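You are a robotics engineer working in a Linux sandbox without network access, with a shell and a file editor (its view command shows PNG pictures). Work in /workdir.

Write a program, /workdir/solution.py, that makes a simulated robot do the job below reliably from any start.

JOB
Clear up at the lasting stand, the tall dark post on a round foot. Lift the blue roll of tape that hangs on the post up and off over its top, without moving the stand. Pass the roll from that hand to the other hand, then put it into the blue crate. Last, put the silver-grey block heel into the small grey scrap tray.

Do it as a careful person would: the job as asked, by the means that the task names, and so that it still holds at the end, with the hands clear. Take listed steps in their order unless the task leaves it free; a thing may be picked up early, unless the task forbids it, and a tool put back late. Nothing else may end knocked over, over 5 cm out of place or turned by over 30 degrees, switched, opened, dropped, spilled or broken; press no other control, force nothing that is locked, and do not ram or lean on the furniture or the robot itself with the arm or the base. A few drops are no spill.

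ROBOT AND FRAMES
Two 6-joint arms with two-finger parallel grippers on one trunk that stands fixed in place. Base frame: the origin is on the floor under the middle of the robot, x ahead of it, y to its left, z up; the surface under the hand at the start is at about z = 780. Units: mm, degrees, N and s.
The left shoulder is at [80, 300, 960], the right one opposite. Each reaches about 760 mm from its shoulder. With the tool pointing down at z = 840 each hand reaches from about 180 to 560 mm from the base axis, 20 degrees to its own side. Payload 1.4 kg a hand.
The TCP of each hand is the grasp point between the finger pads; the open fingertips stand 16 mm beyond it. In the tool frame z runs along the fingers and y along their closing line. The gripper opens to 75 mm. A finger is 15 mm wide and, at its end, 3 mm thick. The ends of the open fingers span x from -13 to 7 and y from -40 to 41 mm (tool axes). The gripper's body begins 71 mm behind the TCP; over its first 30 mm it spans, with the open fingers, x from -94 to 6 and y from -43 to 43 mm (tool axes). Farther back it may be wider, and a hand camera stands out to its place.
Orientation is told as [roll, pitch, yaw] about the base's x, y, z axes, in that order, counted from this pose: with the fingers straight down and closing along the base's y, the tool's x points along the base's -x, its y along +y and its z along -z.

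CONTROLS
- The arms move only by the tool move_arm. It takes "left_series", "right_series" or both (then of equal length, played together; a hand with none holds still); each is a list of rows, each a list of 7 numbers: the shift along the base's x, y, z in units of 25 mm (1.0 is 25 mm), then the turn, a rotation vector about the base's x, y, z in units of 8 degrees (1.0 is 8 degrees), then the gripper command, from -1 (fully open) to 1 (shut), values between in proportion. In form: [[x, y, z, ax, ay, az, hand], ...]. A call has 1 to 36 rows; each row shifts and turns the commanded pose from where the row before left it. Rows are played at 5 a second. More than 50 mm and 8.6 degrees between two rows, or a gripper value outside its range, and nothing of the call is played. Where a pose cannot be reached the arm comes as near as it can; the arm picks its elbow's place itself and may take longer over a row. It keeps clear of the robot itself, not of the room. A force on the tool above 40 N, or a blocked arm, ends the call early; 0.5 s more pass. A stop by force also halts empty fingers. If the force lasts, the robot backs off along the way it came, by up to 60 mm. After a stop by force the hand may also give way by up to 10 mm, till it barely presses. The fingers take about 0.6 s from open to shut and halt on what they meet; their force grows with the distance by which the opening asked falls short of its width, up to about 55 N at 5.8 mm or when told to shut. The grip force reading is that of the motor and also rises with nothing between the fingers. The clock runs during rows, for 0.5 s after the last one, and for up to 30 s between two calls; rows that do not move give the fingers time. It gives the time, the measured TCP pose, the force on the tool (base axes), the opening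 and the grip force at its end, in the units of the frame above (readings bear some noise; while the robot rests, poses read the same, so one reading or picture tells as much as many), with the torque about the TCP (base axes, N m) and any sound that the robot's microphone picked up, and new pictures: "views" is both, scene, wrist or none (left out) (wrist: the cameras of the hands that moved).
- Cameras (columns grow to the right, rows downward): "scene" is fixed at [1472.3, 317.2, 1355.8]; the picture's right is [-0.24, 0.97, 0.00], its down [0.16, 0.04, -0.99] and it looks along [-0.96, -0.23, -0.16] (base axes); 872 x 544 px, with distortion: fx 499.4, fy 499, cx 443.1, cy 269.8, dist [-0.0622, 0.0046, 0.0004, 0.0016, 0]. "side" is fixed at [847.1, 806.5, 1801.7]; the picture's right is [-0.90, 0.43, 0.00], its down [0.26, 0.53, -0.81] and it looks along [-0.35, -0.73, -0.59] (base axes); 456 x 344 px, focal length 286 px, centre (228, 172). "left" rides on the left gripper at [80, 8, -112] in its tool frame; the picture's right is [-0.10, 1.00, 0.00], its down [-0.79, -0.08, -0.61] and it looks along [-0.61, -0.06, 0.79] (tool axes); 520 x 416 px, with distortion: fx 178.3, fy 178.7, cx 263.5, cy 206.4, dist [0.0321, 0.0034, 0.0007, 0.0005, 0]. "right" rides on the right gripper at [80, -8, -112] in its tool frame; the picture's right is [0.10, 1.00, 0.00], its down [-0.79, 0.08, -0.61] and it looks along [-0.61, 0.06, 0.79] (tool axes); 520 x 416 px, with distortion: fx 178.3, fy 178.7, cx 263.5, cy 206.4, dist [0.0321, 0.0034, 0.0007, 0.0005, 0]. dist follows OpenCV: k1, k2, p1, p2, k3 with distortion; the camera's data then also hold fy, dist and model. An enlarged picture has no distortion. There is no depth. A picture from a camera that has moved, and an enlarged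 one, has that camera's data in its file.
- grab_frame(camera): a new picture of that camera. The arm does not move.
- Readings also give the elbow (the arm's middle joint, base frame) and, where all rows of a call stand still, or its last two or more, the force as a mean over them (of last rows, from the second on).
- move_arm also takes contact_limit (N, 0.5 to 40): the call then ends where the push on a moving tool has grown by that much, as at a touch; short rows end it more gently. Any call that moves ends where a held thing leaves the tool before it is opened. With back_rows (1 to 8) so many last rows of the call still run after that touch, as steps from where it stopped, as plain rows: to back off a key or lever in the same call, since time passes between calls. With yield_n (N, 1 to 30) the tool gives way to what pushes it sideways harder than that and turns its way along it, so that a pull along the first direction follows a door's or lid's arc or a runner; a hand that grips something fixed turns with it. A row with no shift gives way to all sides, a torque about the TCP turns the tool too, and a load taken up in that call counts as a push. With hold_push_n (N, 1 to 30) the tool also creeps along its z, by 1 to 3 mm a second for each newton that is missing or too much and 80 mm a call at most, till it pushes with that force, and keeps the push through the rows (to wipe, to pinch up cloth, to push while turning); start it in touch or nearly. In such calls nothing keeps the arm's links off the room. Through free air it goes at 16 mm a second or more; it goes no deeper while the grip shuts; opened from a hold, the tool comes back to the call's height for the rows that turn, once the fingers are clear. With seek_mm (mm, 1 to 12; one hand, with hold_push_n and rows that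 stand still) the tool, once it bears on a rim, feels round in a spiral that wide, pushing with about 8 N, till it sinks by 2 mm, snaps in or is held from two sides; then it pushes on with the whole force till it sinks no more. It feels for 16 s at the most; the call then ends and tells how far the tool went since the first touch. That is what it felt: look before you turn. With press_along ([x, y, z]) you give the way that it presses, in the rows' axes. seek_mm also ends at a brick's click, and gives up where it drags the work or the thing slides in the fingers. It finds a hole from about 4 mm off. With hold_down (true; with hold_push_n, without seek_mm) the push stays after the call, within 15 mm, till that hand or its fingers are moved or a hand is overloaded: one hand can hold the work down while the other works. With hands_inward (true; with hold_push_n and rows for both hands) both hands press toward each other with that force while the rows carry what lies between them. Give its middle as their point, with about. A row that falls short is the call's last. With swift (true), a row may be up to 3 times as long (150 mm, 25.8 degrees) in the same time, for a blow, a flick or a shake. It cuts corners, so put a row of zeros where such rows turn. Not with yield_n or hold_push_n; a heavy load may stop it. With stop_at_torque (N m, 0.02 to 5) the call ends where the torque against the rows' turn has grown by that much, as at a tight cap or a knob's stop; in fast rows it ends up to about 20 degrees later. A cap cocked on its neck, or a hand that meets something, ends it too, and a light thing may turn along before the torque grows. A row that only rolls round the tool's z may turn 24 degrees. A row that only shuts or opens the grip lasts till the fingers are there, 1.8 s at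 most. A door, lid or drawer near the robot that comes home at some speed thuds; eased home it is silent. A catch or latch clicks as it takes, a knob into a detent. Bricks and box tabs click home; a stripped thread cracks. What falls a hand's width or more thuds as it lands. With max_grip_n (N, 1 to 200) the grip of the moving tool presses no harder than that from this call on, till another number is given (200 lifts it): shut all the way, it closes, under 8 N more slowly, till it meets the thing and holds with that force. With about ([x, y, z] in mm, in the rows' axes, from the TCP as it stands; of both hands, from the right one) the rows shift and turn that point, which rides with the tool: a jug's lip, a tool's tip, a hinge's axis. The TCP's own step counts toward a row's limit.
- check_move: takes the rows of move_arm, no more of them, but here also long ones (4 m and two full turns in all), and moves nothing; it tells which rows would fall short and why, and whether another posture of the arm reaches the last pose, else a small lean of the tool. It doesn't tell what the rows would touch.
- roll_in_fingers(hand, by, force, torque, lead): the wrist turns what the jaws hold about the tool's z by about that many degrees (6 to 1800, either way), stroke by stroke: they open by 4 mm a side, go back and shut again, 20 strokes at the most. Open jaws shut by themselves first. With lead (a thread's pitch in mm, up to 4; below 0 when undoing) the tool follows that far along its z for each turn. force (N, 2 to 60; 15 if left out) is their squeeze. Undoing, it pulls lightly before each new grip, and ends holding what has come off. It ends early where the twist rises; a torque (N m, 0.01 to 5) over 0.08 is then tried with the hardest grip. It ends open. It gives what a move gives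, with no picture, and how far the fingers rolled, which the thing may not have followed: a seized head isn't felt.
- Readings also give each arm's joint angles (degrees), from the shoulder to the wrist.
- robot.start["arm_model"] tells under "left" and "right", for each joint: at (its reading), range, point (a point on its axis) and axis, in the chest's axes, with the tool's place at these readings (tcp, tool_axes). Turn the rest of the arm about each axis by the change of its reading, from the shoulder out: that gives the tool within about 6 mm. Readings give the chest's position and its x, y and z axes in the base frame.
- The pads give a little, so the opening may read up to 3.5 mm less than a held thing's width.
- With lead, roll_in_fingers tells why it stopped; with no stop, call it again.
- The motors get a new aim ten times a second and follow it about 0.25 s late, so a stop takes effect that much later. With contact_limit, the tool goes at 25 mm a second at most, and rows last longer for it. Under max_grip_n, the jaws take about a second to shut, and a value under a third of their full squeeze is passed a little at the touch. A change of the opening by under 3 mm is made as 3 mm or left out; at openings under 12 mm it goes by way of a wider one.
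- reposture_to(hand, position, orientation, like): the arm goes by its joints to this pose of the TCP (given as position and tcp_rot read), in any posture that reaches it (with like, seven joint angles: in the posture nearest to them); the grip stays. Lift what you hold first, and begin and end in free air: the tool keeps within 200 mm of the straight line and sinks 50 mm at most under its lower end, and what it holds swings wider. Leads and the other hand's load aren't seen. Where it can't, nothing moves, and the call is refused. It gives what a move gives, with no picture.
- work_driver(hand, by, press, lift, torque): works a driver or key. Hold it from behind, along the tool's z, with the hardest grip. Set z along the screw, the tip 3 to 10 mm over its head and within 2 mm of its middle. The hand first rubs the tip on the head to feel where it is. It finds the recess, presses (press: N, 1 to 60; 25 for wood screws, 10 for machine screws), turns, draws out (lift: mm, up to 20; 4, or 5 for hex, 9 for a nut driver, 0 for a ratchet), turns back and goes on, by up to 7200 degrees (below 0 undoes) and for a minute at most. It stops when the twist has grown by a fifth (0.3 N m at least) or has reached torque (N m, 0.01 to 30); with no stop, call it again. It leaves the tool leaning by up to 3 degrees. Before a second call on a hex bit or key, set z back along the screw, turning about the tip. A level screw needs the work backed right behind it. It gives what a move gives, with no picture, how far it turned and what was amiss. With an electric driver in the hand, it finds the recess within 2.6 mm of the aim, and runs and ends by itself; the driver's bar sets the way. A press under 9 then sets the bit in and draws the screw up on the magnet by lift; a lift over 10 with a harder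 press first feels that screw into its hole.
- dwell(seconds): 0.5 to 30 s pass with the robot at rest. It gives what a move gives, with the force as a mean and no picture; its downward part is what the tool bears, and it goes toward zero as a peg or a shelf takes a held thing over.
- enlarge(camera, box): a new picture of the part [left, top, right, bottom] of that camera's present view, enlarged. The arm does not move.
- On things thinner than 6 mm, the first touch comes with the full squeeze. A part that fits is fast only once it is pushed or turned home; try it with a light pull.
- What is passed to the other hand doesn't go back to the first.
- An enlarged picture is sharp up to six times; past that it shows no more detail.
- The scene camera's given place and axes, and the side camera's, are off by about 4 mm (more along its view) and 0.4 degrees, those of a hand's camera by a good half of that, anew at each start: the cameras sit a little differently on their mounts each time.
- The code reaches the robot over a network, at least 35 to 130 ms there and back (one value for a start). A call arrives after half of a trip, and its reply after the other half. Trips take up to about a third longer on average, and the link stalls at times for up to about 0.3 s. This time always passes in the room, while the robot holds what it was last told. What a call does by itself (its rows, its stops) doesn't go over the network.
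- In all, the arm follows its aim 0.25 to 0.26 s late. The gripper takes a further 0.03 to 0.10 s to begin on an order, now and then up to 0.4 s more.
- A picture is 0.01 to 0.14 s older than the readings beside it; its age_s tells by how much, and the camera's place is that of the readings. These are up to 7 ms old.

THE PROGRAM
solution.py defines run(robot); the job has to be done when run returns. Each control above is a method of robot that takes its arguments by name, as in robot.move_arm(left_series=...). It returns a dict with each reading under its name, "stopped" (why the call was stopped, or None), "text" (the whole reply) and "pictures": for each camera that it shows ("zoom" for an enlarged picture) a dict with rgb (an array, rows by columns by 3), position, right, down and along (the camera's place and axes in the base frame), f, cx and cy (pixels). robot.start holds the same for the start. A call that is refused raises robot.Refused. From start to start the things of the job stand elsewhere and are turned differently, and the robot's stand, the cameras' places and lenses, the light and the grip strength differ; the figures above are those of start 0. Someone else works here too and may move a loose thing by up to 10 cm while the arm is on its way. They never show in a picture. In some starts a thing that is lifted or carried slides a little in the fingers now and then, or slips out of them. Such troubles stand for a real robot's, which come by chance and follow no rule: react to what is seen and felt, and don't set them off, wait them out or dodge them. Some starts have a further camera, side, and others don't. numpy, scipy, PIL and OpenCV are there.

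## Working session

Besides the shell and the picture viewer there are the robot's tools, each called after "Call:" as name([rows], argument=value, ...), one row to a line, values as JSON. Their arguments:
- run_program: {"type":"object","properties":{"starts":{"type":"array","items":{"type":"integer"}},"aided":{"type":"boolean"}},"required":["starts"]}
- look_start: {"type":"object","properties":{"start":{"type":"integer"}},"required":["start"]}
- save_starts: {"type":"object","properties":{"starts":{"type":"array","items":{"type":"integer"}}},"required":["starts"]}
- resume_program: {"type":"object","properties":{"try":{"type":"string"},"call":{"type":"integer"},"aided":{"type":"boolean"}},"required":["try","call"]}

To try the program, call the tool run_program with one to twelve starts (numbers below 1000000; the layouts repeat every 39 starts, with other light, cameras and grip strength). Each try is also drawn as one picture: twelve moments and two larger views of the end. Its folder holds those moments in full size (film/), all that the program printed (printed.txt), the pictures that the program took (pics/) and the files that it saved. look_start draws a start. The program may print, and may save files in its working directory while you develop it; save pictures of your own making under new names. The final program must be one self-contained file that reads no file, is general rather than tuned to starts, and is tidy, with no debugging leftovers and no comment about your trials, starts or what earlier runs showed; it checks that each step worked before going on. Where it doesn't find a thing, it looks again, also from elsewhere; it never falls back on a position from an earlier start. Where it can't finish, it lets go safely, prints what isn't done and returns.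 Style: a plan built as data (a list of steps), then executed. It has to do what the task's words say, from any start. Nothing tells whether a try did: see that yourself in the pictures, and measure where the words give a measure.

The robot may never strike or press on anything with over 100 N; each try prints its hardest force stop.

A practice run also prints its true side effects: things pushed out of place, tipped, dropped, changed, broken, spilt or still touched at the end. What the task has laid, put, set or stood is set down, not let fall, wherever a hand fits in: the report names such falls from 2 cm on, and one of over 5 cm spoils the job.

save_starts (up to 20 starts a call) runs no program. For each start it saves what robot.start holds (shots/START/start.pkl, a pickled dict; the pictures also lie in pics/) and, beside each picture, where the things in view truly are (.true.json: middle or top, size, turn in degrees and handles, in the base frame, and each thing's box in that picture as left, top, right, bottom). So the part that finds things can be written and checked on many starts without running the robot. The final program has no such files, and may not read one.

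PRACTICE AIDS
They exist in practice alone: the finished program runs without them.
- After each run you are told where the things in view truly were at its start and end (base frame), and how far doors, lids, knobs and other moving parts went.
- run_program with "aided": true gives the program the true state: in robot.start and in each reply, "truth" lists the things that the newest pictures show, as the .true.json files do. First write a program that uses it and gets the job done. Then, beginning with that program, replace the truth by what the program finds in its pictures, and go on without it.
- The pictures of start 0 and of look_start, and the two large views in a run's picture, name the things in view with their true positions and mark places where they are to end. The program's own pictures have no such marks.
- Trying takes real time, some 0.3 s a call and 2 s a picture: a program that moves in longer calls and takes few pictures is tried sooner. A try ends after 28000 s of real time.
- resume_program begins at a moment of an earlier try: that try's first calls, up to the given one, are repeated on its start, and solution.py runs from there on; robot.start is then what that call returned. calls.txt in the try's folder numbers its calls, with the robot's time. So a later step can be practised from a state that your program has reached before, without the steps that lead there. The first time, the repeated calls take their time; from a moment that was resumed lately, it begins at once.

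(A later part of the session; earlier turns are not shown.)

```bash
cd /workdir/dev && cat p5_arm.py
```

```text
# ---------------------------------------------------------------- moving an arm

ROW_UNITS = np.array([25.0, 25.0, 25.0, 8.0, 8.0, 8.0])
MAX_ROWS = 36
FOLDED = np.array([0.0, -25.0, 120.0, 50.0, 90.0, 0.0])  # high and close to the shoulder
JOINT_DOUBT = 1.2  # how far off a joint's reading tends to be

Anchor = namedtuple("Anchor", "T doubt")  # a pose and how far off it may be, per axis


class Trouble(Exception):
    """Something didn't go as meant; the step has to be begun anew."""


class Arm:
    """One arm. Its joints read a little wrong; it learns by how much from what its camera sees."""

    def __init__(self, robot, side):
        self.robot, self.side = robot, side
        self.chain = Chain(robot.start, side)
        self.offset, self.sightings = np.zeros(6), []
        self.read(robot.start)
        self.aim, self.opening = self.reading, OPEN
        self.load = self.hold = self.widths = None  # the thing in the fingers, its pose there, its widths
        self.mount = inv(self.reading) @ Camera(robot.start["pictures"][side]).T

    def read(self, reply):
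        def value(name):
            return np.array(reply[f"{self.side}_{name}"], float)
        turn = Rotation.from_euler("xyz", value("tcp_rot"), degrees=True).as_matrix()
        self.reading = pose(value("position"), turn @ TOOL_DOWN)
        self.joints = self.chain.inverse(self.reading, value("joint angles")[JOINTS])[0]
        self.width, self.force = float(value("gripper_width")), value("ft_force")

    @property
    def q(self):
        return self.joints + self.offset

    @property
    def T(self):
        return self.chain.forward(self.q)

    def learn(self, anchor, fit):
        """Take in that the camera saw a thing whose true pose is roughly known. Returns its pose as now reckoned."""
        blur = np.linalg.inv(fit.info + 1e-3 * np.eye(6)) + np.diag([2.0] * 3 + [0.6] * 3) ** 2
        in_tool = inv(self.T) @ fit.T
        self.sightings.append((anchor, self.joints, in_tool, np.linalg.inv(np.linalg.cholesky(blur))))
        anchors = {id(sighting[0]): sighting[0] for sighting in self.sightings}

        def misfit(x):
            errors = dict(zip(anchors, x[6:].reshape(-1, 6)))
            parts = [x[:6] / JOINT_DOUBT] + [errors[key] / anchors[key].doubt for key in anchors]
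            for known, joints, seen, weight in self.sightings:
                T, truth = self.chain.forward(joints + x[:6]) @ seen, moved(known.T, errors[id(known)])
                lean = np.cross(truth[:3, 2], T[:3, 2]) * np.sign(truth[:3, 2] @ T[:3, 2])
                parts.append(weight @ np.concatenate([place(T) - place(truth), np.degrees(lean)]))
            return np.concatenate(parts)
        self.offset = least_squares(misfit, np.zeros(6 + 6 * len(anchors)), loss="soft_l1", f_scale=2).x[:6]
        return self.T @ in_tool

    def cover(self, opening=None, load=None, hold=None):
        """Balls in the tool frame that cover the hand and its load, as it is or as given."""
        if opening is None:
            opening, load, hold = self.width, self.load, self.hold
        carried = [np.column_stack([apply(hold, load.balls[:, :3]), load.balls[:, 3]])] if load else []
        return np.concatenate([hand_balls(opening), *carried])

    def room(self, q, cover, obstacles):
        """The gap between each ball of the arm and each obstacle."""
        centres, radii = self.chain.balls(q, cover)
        return np.stack([distance(centres) - radii for distance in obstacles], -1).reshape(*q.shape[:-1], -1)

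    def rate(self, poses, cover, obstacles, enough=40.0):
        """Marks for rows of poses: the least gap in mm, less where joints near their limits. Also the joints."""
        marks, joints = np.full(len(poses), float(enough)), np.zeros(poses.shape[:2] + (6,))
        alive = np.arange(len(poses))
        for k in range(poses.shape[1]):
            q, slack = self.chain.inverse(poses[alive, k], joints[alive, k - 1] if k else None)
            marks[alive[slack < 3]] = -np.inf
            alive, q, slack = alive[slack >= 3], q[slack >= 3], slack[slack >= 3]
            if not len(alive):
                break
            joints[alive, k] = q
            marks[alive] = np.min([marks[alive], 3 * slack, self.room(q, cover, obstacles).min(-1)], 0)
        return marks, joints

    def send(self, poses, rest=2):
        """Command poses in the frame of the readings, then rest for some rows."""
        poses = [self.aim, *poses]
        steps = [gap(A, B) / ROW_UNITS for A, B in zip(poses, poses[1:])] + [np.zeros(6)] * rest
        rows = [[*map(float, step), 1 - 2 * self.opening / OPEN] for step in steps]
        for first in range(0, len(rows), MAX_ROWS):
            reply = self.robot.move_arm(**{f"{self.side}_series": rows[first:first + MAX_ROWS]})
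            self.read(reply)
            why = reply["stopped"] or next((key for key in reply if "out of reach" in key), None)
            if why:
                self.read(self.robot.dwell(seconds=1.0))
            self.feel_load()
            if why:
                self.aim = self.reading
                raise Trouble(f"the {self.side} arm stopped: {why}")
        self.aim = poses[-1]

    def feel_load(self):
        """Carry the load's pose along, and notice if the fingers have lost it."""
        if self.load:
            self.load.T = self.T @ self.hold
            if self.width < self.widths[0]:
                lost, self.load, self.aim = self.load, None, self.reading
                raise Trouble(f"the {lost.name} has left the {self.side} hand")

    def set_opening(self, opening):
        self.opening = opening
        self.send([], rest=5)

    def slide(self, target, pace=10.0):
        """Go straight to a pose; the command leads the tool by as much as it does now."""
        lag = gap(self.reading, self.aim)
        if norm(lag[:3]) > 35:
            self.send(glide(self.aim, self.reading))
            raise Trouble(f"the {self.side} arm is held back")
        q, slack = self.chain.inverse(glide(self.T, target, pace, pace / 3), self.q)
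        if np.isinf(slack).any():
            raise Trouble(f"the {self.side} arm can't reach")
        self.send(moved(self.chain.forward(q - self.offset), lag))

    def settle(self, target, within):
        """Make up for the joints' friction till the tool is so many mm from a pose."""
        for _ in range(3):
            miss = gap(self.T, target)
            if norm(miss * [1, 1, 1, 1.5, 1.5, 1.5]) > within:
                self.slide(moved(self.T, 0.8 * miss))

    def lower_till_borne(self, expected):
        """Go on down in short steps till the load rests on something, about `expected` mm below."""
        top, stalls = place(self.T)[2], 0
        while stalls < 2 and top - place(self.T)[2] < expected + 25:
            before = place(self.T)[2]
            self.send([shifted(self.aim, -4 * Z)], rest=1)
            stalls = stalls + 1 if before - place(self.T)[2] < 1.5 else 0
            if top - place(self.T)[2] < expected - 12 and gap(self.reading, self.aim)[2] > -22:
                stalls = 0
        sunk = top - place(self.T)[2]
        self.send([shifted(self.aim, 7 * Z)], rest=1)
        return sunk

    def travel(self, goal, obstacles, rng, margin=40.0):
        """Go to these joints along a curve that keeps clear of the obstacles."""
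        start, cover = self.q, self.cover()
        least = np.minimum(self.room(np.array([start, goal]), cover, obstacles).min(0) - 4, margin / 2)

        def curve(handles, count):
            t = np.linspace(0, 1, count)[:, None]
            first, second = handles[..., None, 0, :], handles[..., None, 1, :]
            return (1 - t) ** 3 * start + 3 * t * (1 - t) * ((1 - t) * first + t * second) + t ** 3 * goal

        def cost(handles):
            q = curve(handles, 28)
            room = self.room(q, cover, obstacles)
            tight = np.maximum(margin - room, 0).max(-1) ** 2 / 10 + 300 * np.maximum(least + 1 - room, 0).max(-1)
            return tight.mean(-1) + norm(np.diff(q, axis=-2) * [2, 2, 2, 1, 1, 0.3]).sum(-1) / 5

        straight = start + np.outer([1 / 3, 2 / 3], goal - start)
        for scatter in (20, 40, 60):
            elite, spread = straight[None], np.full((2, 6), scatter)
            for _ in range(8):
                trials = np.concatenate([elite, rng.normal(elite.mean(0), spread, (40, 2, 6))])
                trials = np.clip(trials, self.chain.low + 4, self.chain.high - 4)
                elite = trials[np.argsort(cost(trials))[:6]]
                spread = 0.4 * spread + 0.7 * elite.std(0)
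            q = curve(elite[0], 200)
            if (self.room(q, cover, obstacles) >= least).all():
                poses = self.chain.forward(q - self.offset)
                run = np.cumsum(norm(gap(poses[:-1], poses[1:]) / [22, 22, 22, 5, 5, 5]))
                rows = np.searchsorted(run, np.linspace(0, run[-1], int(run[-1]) + 2)[1:] - 1e-9)
                return self.send(poses[rows + 1], rest=3)
        raise Trouble(f"the {self.side} arm finds no free way")
```

```bash
cd /workdir/dev && cat p6_job.py
```

```text
# ---------------------------------------------------------------- the robot at the bench

BENCH_HEIGHT = 780.0
GAZE = unit([-0.16, 0, 1])  # the middle of what a hand's camera sees past the fingers, in the tool frame
TRUNK = [box(pose([0, 0, 860]), [100, 400, 45]), tube(pose(), 45, 900, 1600)]
UNSEEN = box(pose([1420, 0, 1000]), [1000, 2000, 1000])  # shunned till the stand and the crate are found


class Workplace:
    """The arms, the cameras and the things, with ways to find, take and put down a thing."""

    def __init__(self, robot):
        self.robot, self.rng = robot, np.random.default_rng(0)
        self.arms = {side: Arm(robot, side) for side in ("left", "right")}
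        self.things = self.post, self.roll, self.crate, self.heel, self.tray = Post(), Roll(), Crate(), Heel(), Tray()
        self.cameras = {name: Camera(picture) for name, picture in robot.start["pictures"].items()}
        self.fixed = [name for name in ("scene", "side") if name in self.cameras]
        self.bench = np.array([550.0, 0.0, BENCH_HEIGHT])  # the middle of the work

    def obstacles(self, arm, *ignored):
        """What this arm has to keep clear of; the bench comes first."""
        found = [box(pose([1000, 0, BENCH_HEIGHT - 500]), [850, 2000, 500]), *TRUNK]
        if self.post.T is None or self.crate.T is None:
            found.append(UNSEEN)
        for other in self.arms.values():
            if other is not arm and other not in ignored:
                found.append(cluster(*other.chain.balls(other.q, hand_balls(other.width))))
        for thing in self.things:
            if thing.T is not None and thing is not arm.load and thing not in ignored:
                found += thing.solids()
        return found

    def travel(self, arm, joints, margin=40.0):
        arm.travel(joints, self.obstacles(arm), self.rng, margin)

    def choose(self, arm, marks, joints, least, bonus=0.0):
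        """The index of the best marked way to hold the tool."""
        if not (marks >= least).any():
            raise Trouble(f"the {arm.side} hand has no room")
        return np.argmax(np.where(marks >= least, marks + bonus - norm(joints[:, 0] - arm.q) / 30, -np.inf))

    # ------------------------------------------------------------ seeing

    def view(self, name, middle=None, size=None):
        """A new picture; enlarged to `size` mm round a point if that is given and in view."""
        camera, arm, window = self.cameras[name], self.arms.get(name), None
        if arm:
            camera.T = arm.T @ arm.mount
        if size:
            pixel, whole = camera.project(middle), np.array([camera.width, camera.height])
            half = camera.f * size / max((middle - camera.eye) @ camera.T[:3, 2], 1) * whole / camera.height
            if camera.shows(pixel) and half[1] < camera.height / 2:
                corner = np.clip(pixel - half, 0, whole - 2 * half)
                window = [int(v) for v in (*corner, *(corner + 2 * half))]
        if window:
            view = View(self.robot.enlarge(camera=name, box=window)["pictures"]["zoom"])
        else:
            view = View(self.robot.grab_frame(camera=name)["pictures"][name])
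        if arm:
            view.T = arm.T @ inv(arm.reading) @ view.T
        return view

    def sight(self, thing, name, T):
        """The fit of a thing near this pose, or None."""
        fit = thing.refine(self.view(name, place(T), thing.size), T)
        return fit if fit.score >= thing.good else None

    def search(self, thing, name):
        """Fits of a thing anywhere in a camera's view; a small one is checked in an enlarged picture."""
        for rough in thing.candidates(self.view(name), self.bench)[:3]:
            if rough.score > 0.6 * thing.good:
                fit = self.sight(thing, name, rough.T) if thing.size else rough
                if fit and fit.score >= thing.good:
                    yield fit

    def spot(self, thing, name):
        """Look for a thing with one camera, first where it was. Returns the fit, or None."""
        fit = (thing.T is not None and self.sight(thing, name, thing.T)) or next(self.search(thing, name), None)
        if fit:
            thing.T = fit.T
        return fit

    def look_at(self, arm, target, distances, elevations, margin=45.0, unlike=()):
        """Bring a hand's camera to where it sees a point freely, if possible along a new ray. Returns the ray."""
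        n, uniform = 1500, self.rng.uniform
        azimuth, elevation = bearing(target - arm.chain.base) + uniform(-80, 80, n), uniform(*elevations, n)
        across = heading(azimuth + 90)
        turn = rot(elevation[:, None] * across) @ axes(heading(azimuth), across) @ rot(uniform(-110, 110, (n, 1)) * Z)
        rays = turn @ GAZE
        eyes = target - rays * uniform(*distances, (n, 1))
        obstacles = self.obstacles(arm)
        marks, joints = arm.rate(pose(eyes - turn @ place(arm.mount), turn)[:, None], arm.cover(), obstacles, margin)
        line = target + (eyes - target)[:, None] * np.linspace(0.35, 1, 15)[:, None]
        hidden = np.min([distance(line).min(-1) for distance in obstacles if distance is not UNSEEN], 0)
        bonus = np.minimum(hidden, 50) + sum(30 * np.minimum(norm(rays - ray), 0.8) for ray in unlike)
        best = self.choose(arm, marks, joints, margin / 2, bonus - norm(joints[:, 0] - arm.q) / 10)
        self.travel(arm, joints[best, 0], margin)
        return rays[best]

    def find(self, thing, arm):
        """Get a close and central look at a thing with a hand's camera, searching from several places."""
        rays, lead = [], thing.T is not None
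        for attempt in range(8):
            if not lead and attempt % 2:
                lead = any(self.spot(thing, name) for name in self.fixed)
            if lead:
                target, distances = place(thing.T), (220, 340)
            else:
                target, distances = self.bench + min(attempt, 3) * self.rng.uniform(-70, 70, 3) * [1, 1, 0], (330, 480)
            rays.append(self.look_at(arm, target, distances, (35, 75), unlike=rays[-2:]))
            found = self.spot(thing, arm.side)
            if found and lead and norm(place(thing.T) - target) < 70:
                return
            lead = bool(found)
        raise Trouble(f"the {thing.name} isn't found")

    def check_hold(self, arm):
        """See how the load sits in the fingers. Returns the picture."""
        thing = arm.load
        view = self.view(arm.side, place(thing.T), thing.size)
        fit = view.fit(thing.shape, thing.T, (8, 8, 8, 10, 10, 10), 8)
        if fit.score > 0.4:
            thing.T, arm.hold = fit.T, inv(arm.T) @ fit.T
        return view

    # ------------------------------------------------------------ handling

    def grasp(self, arm, thing, grips, index, joints):
        """Go to one of a thing's grips, looking again on the way, and shut the fingers."""
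        target = thing.T @ grips.poses[index]
        arm.set_opening(grips.opening)
        self.travel(arm, joints)
        try:
            for stations, allowed in (((65, 48, 35), 30), ((22, 10, 0), 10)):
                if not self.spot(thing, arm.side):
                    raise Trouble(f"the {thing.name} isn't seen before the hand")
                tools = thing.T @ grips.poses
                misses = norm(gap(target, tools) * [1, 1, 1, 0.7, 0.7, 0.7])
                if misses.min() > allowed:
                    raise Trouble(f"the {thing.name} isn't where it was")
                target = tools[misses.argmin()]
                for station in stations:
                    arm.slide(backed(target, station))
                arm.settle(backed(target, station), within=4)
            arm.set_opening(0)
            if not grips.widths[0] <= arm.width <= grips.widths[1]:
                raise Trouble(f"the fingers didn't close on the {thing.name}")
        except Trouble:
            arm.set_opening(grips.opening)
            arm.slide(backed(target, 80))
            raise
        arm.load, arm.hold, arm.widths = thing, inv(arm.T) @ thing.T, grips.widths

    def let_go(self, arm, opening):
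        """Open the fingers and draw them back."""
        arm.load, start = None, arm.T
        arm.set_opening(opening)
        for station in (12, 30, 65):
            arm.slide(backed(start, station))

    def rate_places(self, arm, thing, hold, rest, spots, step=10):
        """Ways to set a thing, held like this, down on one of the spots with the rotation `rest` or a turn of it."""
        k, yaw = grid(range(len(spots)), np.arange(0, 360, step))
        height = -(thing.shape.grid @ rest[2]).min()
        tools = pose(spots[k.astype(int)] + height * Z, rot(yaw[:, None] * Z) @ rest) @ inv(hold)
        obstacles = self.obstacles(arm, thing)
        rows = np.stack([shifted(tools, 60 * Z), tools, backed(tools, 65)], 1)
        hand = hand_balls(min(arm.width + 14, OPEN))
        opened, joints = arm.rate(rows, hand, obstacles[1:], 45)
        carried = arm.room(joints[:, 1], arm.cover(arm.width, thing, hold), obstacles[1:]).min(-1)
        over_bench = arm.room(joints[:, 1], hand[hand[:, 2] < -30], obstacles[:1]).min(-1)
        marks = np.min([opened, carried, 1.5 * over_bench], 0)
        return tools, marks, joints, -norm(spots[k.astype(int)] - spots.mean(0)) / 12

    def pick_up(self, arm, thing, container=None):
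        """Take a thing from where it lies, in a way that also suits the container it is meant for."""
        self.find(thing, arm)
        for grips in thing.grips():
            tools = thing.T @ grips.poses
            marks, joints = arm.rate(np.stack([backed(tools, 80), tools, shifted(tools, 50 * Z)], 1),
                                     hand_balls(grips.opening), self.obstacles(arm, thing))
            for k in np.argsort(-marks)[:12] if container else ():
                later = self.rate_places(arm, thing, inv(grips.poses[k]), thing.T[:3, :3], container.spots(), 20)[1]
                marks[k] = 100 + min(marks[k], max(later.max(), -3))
            marks -= 100 * bool(container)
            if marks.max() > -4:
                break
        index = self.choose(arm, marks, joints, -4)
        self.grasp(arm, thing, grips, index, joints[index, 0])
        arm.slide(shifted(arm.T, 50 * Z))

    def set_down(self, arm, spots, container=None):
        """Set the load down on one of the spots, let go of it and draw back."""
        thing = arm.load
        self.check_hold(arm)
        options = []
        for lean in (0, 8, -8, 16, -16):
            rest = rot(lean * unit(np.cross(Z, arm.T[:3, 2]))) @ levelled(thing.T)[:3, :3]
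            tools, marks, joints, bonus = self.rate_places(arm, thing, arm.hold, rest, spots)
            options.append((tools, marks, joints, bonus - abs(lean)))
            if marks.max() >= 10:
                break
        tools, marks, joints, bonus = map(np.concatenate, zip(*options))
        best = self.choose(arm, marks, joints, 2, bonus)
        goal = tools[best] @ arm.hold
        self.travel(arm, joints[best, 0])
        self.check_hold(arm)
        if container:
            before = container.T
            if not any(self.spot(container, name) for name in ([arm.side] if container.size else self.fixed)):
                raise Trouble(f"the {container.name} isn't seen")
            if norm(place(container.T) - place(before)) > 25:
                raise Trouble(f"the {container.name} isn't where it was")
            goal = shifted(goal, place(container.T) - place(before))
        target = goal @ inv(arm.hold)
        for height in (42, 28, 16):
            arm.slide(shifted(target, height * Z))
        arm.lower_till_borne((place(arm.T) - place(target))[2])
        self.let_go(arm, min(max(arm.width + 14, 40), OPEN))


# ---------------------------------------------------------------- the job's steps

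class Job(Workplace):
    def __init__(self, robot):
        super().__init__(robot)
        self.giver = self.taker = None
        self.anchors = {}

    def raise_hands(self):
        for arm in self.arms.values():
            if place(arm.T)[2] < BENCH_HEIGHT + 200:
                outward = heading(bearing(place(arm.T) - arm.chain.base) + 90)
                high = [*place(arm.T)[:2], BENCH_HEIGHT + 260]
                arm.slide(pose(high, rot(-28 * outward) @ axes(-Z, arm.T[:3, 1])), pace=15)
            arm.slide(arm.chain.forward(FOLDED), pace=20)

    def anchor(self, thing, name):
        """Note where a camera that doesn't depend on the arm in question has seen a thing."""
        shift, lean = (7, 1.0) if name in self.fixed else (40, 5.0)
        if thing is self.crate:
            thing.T = levelled(pose([*place(thing.T)[:2], BENCH_HEIGHT + CRATE_SIZE[2]], thing.T[:3, :3]))
            self.anchors[thing] = Anchor(thing.T, np.array([shift, shift, 5, 0.2, 0.2, 0.2]))
        else:
            self.anchors[thing] = Anchor(thing.T, np.array([shift] * 3 + [lean] * 3))

    def survey_with(self, name):
        if self.crate.T is None and self.spot(self.crate, name):
            self.anchor(self.crate, name)
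        for roll in self.search(self.roll, name) if self.post.T is None else ():
            if self.sight(self.post, name, Post.under(roll.T)):
                self.roll.T, self.post.T = roll.T, Post.under(roll.T)
                self.anchor(self.roll, name)
                break
        return self.crate.T is not None and self.post.T is not None

    def survey(self):
        if not any(self.survey_with(name) for name in self.fixed):
            for height, y, side in ((400, -300, "right"), (120, 300, "left"), (400, 300, "left"), (120, -300, "right")):
                target = self.bench + [0, y, height] + self.rng.uniform(-60, 60, 3)
                self.look_at(self.arms[side], target, (350, 650), (-10, 50))
                found = self.survey_with(side)
                self.travel(self.arms[side], FOLDED)
                if found:
                    break
            else:
                raise Trouble("the crate, or the roll on its post, isn't found")
        self.bench[:2] = (place(self.post.T) + place(self.crate.T))[:2] / 2
        sides = ("right", "left") if place(self.post.T)[1] < place(self.crate.T)[1] else ("left", "right")
        self.giver, self.taker = (self.arms[side] for side in sides)

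    def calibrate(self, role, name, looks):
        """Let an arm learn its errors by looking at a thing from some directions."""
        arm, thing, rays = getattr(self, role), getattr(self, name), []
        where = ((380, 600), (25, 80)) if thing is self.crate else ((260, 360), (-5, 35))
        for _ in range(looks + 3):
            anchor = self.anchors[thing]
            rays.append(self.look_at(arm, place(anchor.T), *where, margin=70, unlike=rays[-1:]))
            fit = self.spot(thing, arm.side)
            if fit and norm(place(fit.T) - place(anchor.T)) < 80:
                thing.T = arm.learn(anchor, fit)
                looks -= 1
                if not looks:
                    return
        raise Trouble(f"the {arm.side} hand doesn't see the {thing.name}")

    def fold(self, role):
        self.travel(getattr(self, role), FOLDED)

    def take_hanging_roll(self):
        arm, roll, post = self.giver, self.roll, self.post
        roll.T = pose(place(roll.T), tilt_to(upward(roll.T)))
        post.T = Post.under(roll.T)
        grips = roll.by_faces()
        hanging, level = roll.T @ grips.poses, pose(place(post.T) - 8 * Z) @ grips.poses
        marks, joints = arm.rate(np.stack([backed(hanging, 90), hanging, level, shifted(level, 80 * Z)], 1),
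                                 hand_balls(grips.opening), self.obstacles(arm, roll))
        index = self.choose(arm, marks, joints, 0)
        self.grasp(arm, roll, grips, index, joints[index, 0])
        post.T = Post.under(roll.T)

    def centre_on_post(self):
        """See how the roll sits in the fingers, and how far to the side the post is."""
        view, post = self.check_hold(self.giver), self.post
        fit = post.refine(view, post.T)
        if fit.score >= post.good:
            side = unit(np.cross(Z, place(post.T) - view.eye))
            post.T = shifted(post.T, side * np.clip((place(fit.T) - place(post.T)) @ side, -6, 6))

    def lift_off(self):
        """Swing the roll level about its high side, then lift it straight over the cap and the pin."""
        arm, roll, post = self.giver, self.roll, self.post
        if not arm.load:
            self.take_hanging_roll()
        self.centre_on_post()
        tilt, first = rotvec(tilt_to(upward(roll.T))), place(roll.T) - place(post.T)
        last = np.array([0, 0, max(first[2], -8)])
        for share in (0.15, 0.35, 0.55, 0.78, 1.0):
            rise = 1 - np.sinc(norm(tilt) * (1 - share) / 180) * (1 - share) / np.sinc(norm(tilt) / 180)
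            middle = place(post.T) + first + (last - first) * [share, share, rise]
            arm.slide(pose(middle, rot(tilt * (1 - share)) @ levelled(roll.T)[:3, :3]) @ inv(arm.hold), pace=5)
            if share in (0.55, 1.0):
                self.centre_on_post()
        for height in (6, 22, 45, PIN_HEIGHT + 45):
            if height > last[2]:
                arm.slide(pose(place(post.T) + height * Z, levelled(roll.T)[:3, :3]) @ inv(arm.hold), pace=7)

    def taker_grips(self):
        """Grips on the roll that keep off the first hand, leaning so that the roll can be laid in the crate."""
        def suits(pitch):
            grips = self.roll.by_wall([pitch])
            hold = inv(grips.poses[grips.poses[:, 2, 2].argmin()])
            return min(self.rate_places(self.taker, self.roll, hold, np.eye(3), self.crate.spots(), 20)[1].max(), 25)
        grips = self.roll.by_wall([max((28, 35, 20, 42, 47), key=suits)])
        first, second = hand_balls(55), hand_balls(grips.opening)
        distance = cluster(apply(inv(self.giver.hold), first[:, :3]), first[:, 3])
        apart = np.min([(distance(apply(backed(grips.poses, back), second[:, :3])) - second[:, 3]).min(-1)
                        for back in (0, 40, 80)], 0)
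        return grips._replace(poses=grips.poses[apart >= min(20, apart.max() - 3)])

    def meeting_place(self, grips):
        """Joints for the first arm that offer the roll, low over the bench and level if that can be."""
        giver, taker, n = self.giver, self.taker, 4000
        low, high = self.bench + [-150, -220, 110], self.bench + [40, 220, 350]
        turns = rot(self.rng.normal(0, 1, (n, 3)) * self.rng.choice([0, 15, 90], (n, 1)))
        rolls = pose(self.rng.uniform(low, high, (n, 3)),
                     turns @ rot(self.rng.uniform(-180, 180, (n, 1)) * Z) @ levelled(self.roll.T)[:3, :3])
        for scatter in (1.0, 0.6, 0.3, 0.0):
            marks, offering = giver.rate((rolls @ inv(giver.hold))[:, None], giver.cover(), self.obstacles(giver, taker))
            which = self.rng.choice(np.argsort(-marks)[:max((marks > 5).sum(), 1)], 3000)
            rolls, marks, offering = rolls[which], marks[which], offering[which]
            tools = rolls @ grips.poses[self.rng.integers(len(grips.poses), size=len(which))]
            taking, joints = taker.rate(np.stack([backed(tools, 80), tools], 1), hand_balls(grips.opening),
                                        self.obstacles(taker, giver, self.roll))
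            between = taker.room(joints[:, 1], hand_balls(grips.opening),
                                 [cluster(*giver.chain.balls(offering[:, 0], hand_balls(55)))]).min(-1)
            marks = np.min([marks, taking, between + 20], 0)
            bonus = -norm((place(rolls) - self.bench) * [1, 0.5, 1]) / 20 - 20 * norm(rolls[:, :2, 2])
            if not scatter:
                return offering[self.choose(giver, marks, offering, 10, bonus), 0]
            parents = rolls[np.argsort(-marks - bonus)[:20]].repeat(20, 0)
            rolls = moved(parents, scatter * self.rng.normal(0, [25, 25, 25, 6, 6, 12], (len(parents), 6)))
            rolls[:, :3, 3] = np.clip(place(rolls), low, high)

    def hand_over(self):
        giver, taker, roll = self.giver, self.taker, self.roll
        self.check_hold(giver)
        self.travel(giver, self.meeting_place(self.taker_grips()))
        self.check_hold(giver)
        grips = self.taker_grips()
        tools = roll.T @ grips.poses
        marks, joints = taker.rate(np.stack([backed(tools, 80), tools], 1), hand_balls(grips.opening),
                                   self.obstacles(taker, roll))
        index = self.choose(taker, marks, joints, 3)
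        self.grasp(taker, roll, grips, index, joints[index, 0])
        self.let_go(giver, 55)
        taker.send([])

    def put_into(self, role, name, container_name):
        arm, thing, container = (getattr(self, key) for key in (role, name, container_name))
        if container.T is None:
            self.find(container, arm)
        if not arm.load:
            self.pick_up(arm, thing, container)
        self.set_down(arm, container.spots(), container)
        if not (self.spot(thing, arm.side) and container.holds(thing)):
            raise Trouble(f"the {thing.name} isn't seen in the {container.name}")


Step = namedtuple("Step", "text action arguments")

PLAN = [
    Step("raise the hands", Job.raise_hands, ()),
    Step("find the stand, the roll and the crate", Job.survey, ()),
    Step("check the second arm by the crate", Job.calibrate, ("taker", "crate", 2)),
    Step("draw the second hand back", Job.fold, ("taker",)),
    Step("check the first arm by the crate", Job.calibrate, ("giver", "crate", 1)),
    Step("check the first arm by the roll", Job.calibrate, ("giver", "roll", 2)),
    Step("lift the roll off the post", Job.lift_off, ()),
    Step("pass the roll to the other hand", Job.hand_over, ()),
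    Step("draw the first hand back", Job.fold, ("giver",)),
    Step("put the roll into the crate", Job.put_into, ("taker", "roll", "crate")),
    Step("take the second hand clear", Job.fold, ("taker",)),
    Step("put the heel into the tray", Job.put_into, ("giver", "heel", "tray")),
    Step("take the first hand clear", Job.fold, ("giver",)),
]


def run(robot):
    job = Job(robot)
    for step in PLAN:
        for _ in range(3):
            try:
                step.action(job, *step.arguments)
                break
            except Trouble as trouble:
                print(f"{step.text}: {trouble}")
        else:
            return
```

```bash
cd /workdir/dev && cat hooks.py sm.py build.sh mock.py util.py; ls /workdir /workdir/runs
```

```text
# ================= dev hooks
import pickle, traceback, time, sys
np.set_printoptions(precision=1,suppress=True,linewidth=200)
_F=open('log.txt','w'); _L=[]; _N=[0]; _J=[]
def log(*a): print(*a,file=_F,flush=True)
def _caller(k=2):
    f=sys._getframe(k); n=[]
    while f and len(n)<3:
        if f.f_code.co_name not in('w','<genexpr>','<lambda>','<listcomp>'): n.append(f.f_code.co_name)
        f=f.f_back
    return '<'.join(n)
class _R:
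    def __init__(s,r): s._r=r; s.start=r.start; s.Refused=r.Refused; s.n=0; s.last=r.start; s.truth={t['name']:t for t in r.start.get('truth',[])}
    def __getattr__(s,k):
        def f(**kw):
            r=getattr(s._r,k)(**kw); s.n+=1
            if 'time_s' in r: s.last=r
            for t in r.get('truth',[]): s.truth[t['name']]=t
            if r.get('stopped'): log('   STOPPED',r['stopped'])
            for key in r:
                if 'sound' in key or 'heard' in key or 'hand ' in key: log('   ',key,r[key])
            return r
        return f
_send=Arm.send
def w(s,poses,rest=2,**o):
    try: return _send(s,poses,rest,**o)
    finally:
        qa=s.chain.inverse(s.aim,s.joints)[0]; _J.append((s.side,qa,s.joints,s.force,_caller()))
        log('#%d t%.0f'%(s.robot.n,s.robot.last['time_s']),s.side[0],_caller(),len(poses),place(s.T),'lag',gap(s.reading,s.aim),'F',s.force,'w',s.width)
Arm.send=w
_learn=Arm.learn
def w(s,*a):
    r=_learn(s,*a); log('  offset',s.side,s.offset); return r
Arm.learn=w
_view=Workplace.view
def w(s,name,*a):
    v=_view(s,name,*a); v.name=name; v.n=s.robot.n; v.fits=[]; v.who=_caller(); v.truth=dict(s.robot.truth); _flush(); _L.append(v); return v
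Workplace.view=w
_fit=View.fit
def w(v,shape,T,*a):
    f=_fit(v,shape,T,*a)
    if hasattr(v,'fits'): v.fits.append((shape,T,f))
    return f
View.fit=w
_names={id(v):k for k,v in list(globals().items()) if isinstance(v,Shape)}
_P=[]
def _flush():
    while _L:
        v=_L.pop(); img=v.rgb[...,::-1].copy(); tag=''; rec={}
        for sh in {id(f[0]):f[0] for f in v.fits}.values():
            _,T,f=max([f for f in v.fits if f[0] is sh],key=lambda f:f[2].score); nm=_names[id(sh)]; tag+='_'+nm; rec[nm]=(v.fits[0][1],f.T,f.score)
            P,_,_,d,_=v.match(sh,f.T,1)
            for u,k in zip(v.project(P),d): cv2.circle(img,(int(u[0]*16),int(u[1]*16)),14,(0,255,255) if k<1.6 else (0,0,255),-1,cv2.LINE_AA,4)
            log('  see#%d'%v.n,v.name,v.who,nm,'%.2f'%f.score,place(f.T),'n',f.T[:3,2].round(2).tolist(),'d',gap([g for g in v.fits if g[0] is sh][0][1],f.T))
            cv2.putText(img,'%d %s %s %.2f'%(v.n,v.name,nm,f.score),(4,16*len(rec)),0,.5,(0,255,0),1)
        cv2.imwrite('o%03d%s.jpg'%(v.n,tag),img)
        _P.append(dict(n=v.n,name=v.name,who=v.who,rgb=v.rgb,T=v.T,K=v.K,dist=v.dist,f=v.f,fits=rec,truth=v.truth))
_send2=Arm.send
def w(s,*a,**k): _flush(); return _send2(s,*a,**k)
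Arm.send=w
_init=Trouble.__init__
def w(s,m): _flush(); log('TROUBLE',m); _init(s,m)
Trouble.__init__=w
_run=run
def run(robot):
    t=time.process_time()
    try: _run(_R(robot))
    except Exception: print(traceback.format_exc()[-700:]); log(traceback.format_exc())
    _flush(); log('cpu',time.process_time()-t); pickle.dump((_P,_J),open('log.pkl','wb'))
import sys,re,glob,collections
import numpy as np
for d in [d for a in sys.argv[1:] for d in sorted(glob.glob(f'/workdir/runs/{a}*'))]:
    L=open(d+'/log.txt').read().split('\n'); sc=collections.defaultdict(list); F=[]; lag=[]
    for l in L:
        m=re.match(r'\s+see#(\d+) (\w+) (\S+) (\w+) ([\d.]+)',l)
        if m: sc[m[4][0]+('f' if m[2] in('scene','side') else 'h' if 'check_hold' in m[3] else '')].append(int(float(m[5])*100))
        m=re.match(r'#(\d+) t\d+ \w (\S+) .*lag \[(.*?)\] F \[(.*?)\]',l)
        if m: F.append((round(np.linalg.norm([float(x) for x in m[4].split()])),m[1])); lag.append((round(np.linalg.norm([float(x) for x in m[3].split()[:3]])),m[1]))
    print(d.split('/')[-1],'F%d#%s'%max(F),'lag%d#%s'%max(lag),' '.join(k+':'+','.join(map(str,v if len(v)<5 else sorted(v)[:3])) for k,v in sc.items()))
    for i,l in enumerate(L):
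        if re.search('TROUBLE|STOPPED|sound|heard|Error',l): print('    ',next((x.split()[0] for x in L[i::-1] if x[:1]=='#'),''),l.strip()[:170])
#!/bin/bash
cd /workdir/dev; cat p1_geom.py p2_kin.py p3_vis.py p4_things.py p5_arm.py p6_job.py > ../solution.py
[ "$1" = final ] || cat hooks.py >> ../solution.py
python3 -m py_compile ../solution.py && wc -l ../solution.py
import sys,traceback
from util import *
for f in ('p4_things','p5_arm','p6_job'): exec(open('/workdir/dev/'+f+'.py').read())
class Mock:
    class Refused(Exception): pass
    def __init__(s,n,verbose=False):
        s.start=pickle.load(open(f'/workdir/shots/{n}/start.pkl','rb')); G=shot_truth(n); s.v=verbose
        s.G={id(ROLL):pose(place(G['ring']),tilt_to(N0)),id(POST):pose(place(G['post']),rot(47*Z)),id(CRATE):G['crate'],id(TRAY):G['tray'],id(HEEL):G['heel']}
        s.K={h:Chain(s.start,h) for h in('left','right')}; s.q={h:k.zero.copy() for h,k in s.K.items()}; s.T={h:k.tool for h,k in s.K.items()}
        s.aim=dict(s.T); s.w=dict(left=75,right=75); s.held={}; s.rows=0; s.calls=0; s.pics=0; s.track=[]
    def dwell(s,seconds): return s.move_arm()
    def move_arm(s,**kw):
        s.calls+=1; r={'stopped':None}
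        for h in s.K:
            for row in kw.get(h+'_series',[]):
                s.rows+=1; d=np.array(row[:6])*ROW_UNITS; assert norm(d[:3])<50 and norm(d[3:])<8.6,d
                s.aim[h]=moved(s.aim[h],d); s.T[h]=s.aim[h]
                if h in s.held:
                    k,H,_=s.held[h]; low=apply(s.T[h]@H,(ROLL if k==id(ROLL) else HEEL).grid)[...,2].min(); s.T[h]=shifted(s.T[h],max(0,784-low)*Z)
                w=(1-row[6])/2*75
                if d.any():
                    s.q[h],m=s.K[h].inverse(s.T[h],s.q[h])
                    if np.isinf(m): r['out of reach']=1; s.aim[h]=s.T[h]=s.K[h].forward(s.q[h]); break
                if w<1 and h not in s.held:
                    k=min((id(ROLL),id(HEEL)),key=lambda k:norm(place(s.G[k])-place(s.T[h]))); H=inv(s.T[h])@s.G[k]
                    s.held[h]=(k,H,58 if k==id(HEEL) else 24 if abs(H[1,2])>.7 else 20)
                if w>1: s.held.pop(h,None)
                s.w[h]=s.held[h][2] if h in s.held else w
                if h in s.held: s.G[s.held[h][0]]=s.T[h]@s.held[h][1]; s.track.append((h,place(s.G[s.held[h][0]])))
        for h in s.K:
            r[h+'_position']=place(s.T[h]); r[h+'_tcp_rot']=Rotation.from_matrix(s.T[h][:3,:3]@TOOL_DOWN).as_euler('xyz',degrees=True)
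            r[h+'_joint angles']=np.insert(s.q[h],2,0); r[h+'_gripper_width']=s.w[h]; r[h+'_ft_force']=[0,0,0]
        return r
class FV:
    def __init__(s,m): s.m=m
    def fit(s,shape,T,*a):
        G=s.m.G[id(ROLL) if id(shape) not in s.m.G else id(shape)]
        if shape not in (HEEL,TRAY,CRATE,POST): n=G[:3,2]*np.sign(G[:3,2]@T[:3,2]); G=pose(place(G),T[:3,:3]@tilt_to(T[:3,:3].T@n))
        return Fit(G,.8 if norm(place(G)-place(T))<30 else .1,np.eye(6))
    def level_guesses(s,shape,*a): return [s.m.G[id(shape)]]
    def roll_guesses(s): return [s.m.G[id(ROLL)][None]]
    eye=np.zeros(3)
def fv(s,*a,**k): s.robot.pics+=1; return FV(s.robot)
Workplace.view=fv
_choose=Workplace.choose; NOTES=[]
def choose(s,arm,marks,*a,**k):
    n=sys._getframe(1).f_code.co_name
    i=_choose(s,arm,marks,*a,**k)
    if n!='look_at' or marks[i]<40: NOTES.append('%s:%.0f'%(n[:4],marks[i]))
    if n=='hand_over': NOTES.append(str(place(s.roll.T).round())+'%.0f'%np.degrees(np.arccos(abs(s.roll.T[2,2]))))
    return i
Workplace.choose=choose
_ti=Trouble.__init__
def ti(s,m): NOTES.append('!'+m); _ti(s,m)
Trouble.__init__=ti
if __name__=='__main__':
    for n in map(int,sys.argv[1:]):
        m=Mock(n); t=time.time(); NOTES.clear()
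        try: run(m)
        except Trouble as e: NOTES.append(str([f.name for f in traceback.extract_tb(e.__traceback__)][2:]))
        print(n,'%.0fs rows %d calls %d pics %d'%(time.time()-t,m.rows,m.calls,m.pics),' '.join(NOTES),flush=True)
for f in ('p1_geom','p2_kin','p3_vis'): exec(open('/workdir/dev/'+f+'.py').read())
import pickle,glob,sys,json,time
sys.path.append('/workdir')
from mont import mont
np.set_printoptions(precision=1,suppress=True,linewidth=170)
N0=unit([-.451,-.481,.752])
def draw(v,shape,T,img=None,col=(0,255,255),r=12):
    img=v.rgb[...,::-1].copy() if img is None else img
    P,_,_,d,_=v.match(shape,T,1)
    for u,k in zip(v.project(P),d): cv2.circle(img,(int(u[0]*16),int(u[1]*16)),r,col if k<1.6 else (0,0,255),-1,cv2.LINE_AA,4)
    return img
def truths(things):
    T={t['name']:t for t in things}; o={}
    for k,n,dz in (('crate','last crate',85),('tray','scrap tray',20),('heel','block heel',25),('post','lasting stand',265)):
        if n in T: o[k]=pose(np.array(T[n]['centre'])+[0,0,dz],rot(T[n]['yaw']*Z))
    if 'masking tape' in T: o['ring']=pose(T['masking tape']['centre'],axes(N0,X))
    return o
def shot_truth(s): return truths([t for f in glob.glob(f'/workdir/shots/{s}/pics/*.true.json') for t in json.load(open(f))['things']])
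/workdir:
__pycache__
dev
mont.py
pics
runs
shots
solution.py
start0
summ.py
v

/workdir/runs:
003_start0
003_start10
003_start24
003_start34
004_start1
005_start0
006_start0
006_start25
006_start35
007_start0
008_start25
008_start35
009_start0
010_start1
010_start14
010_start35
```

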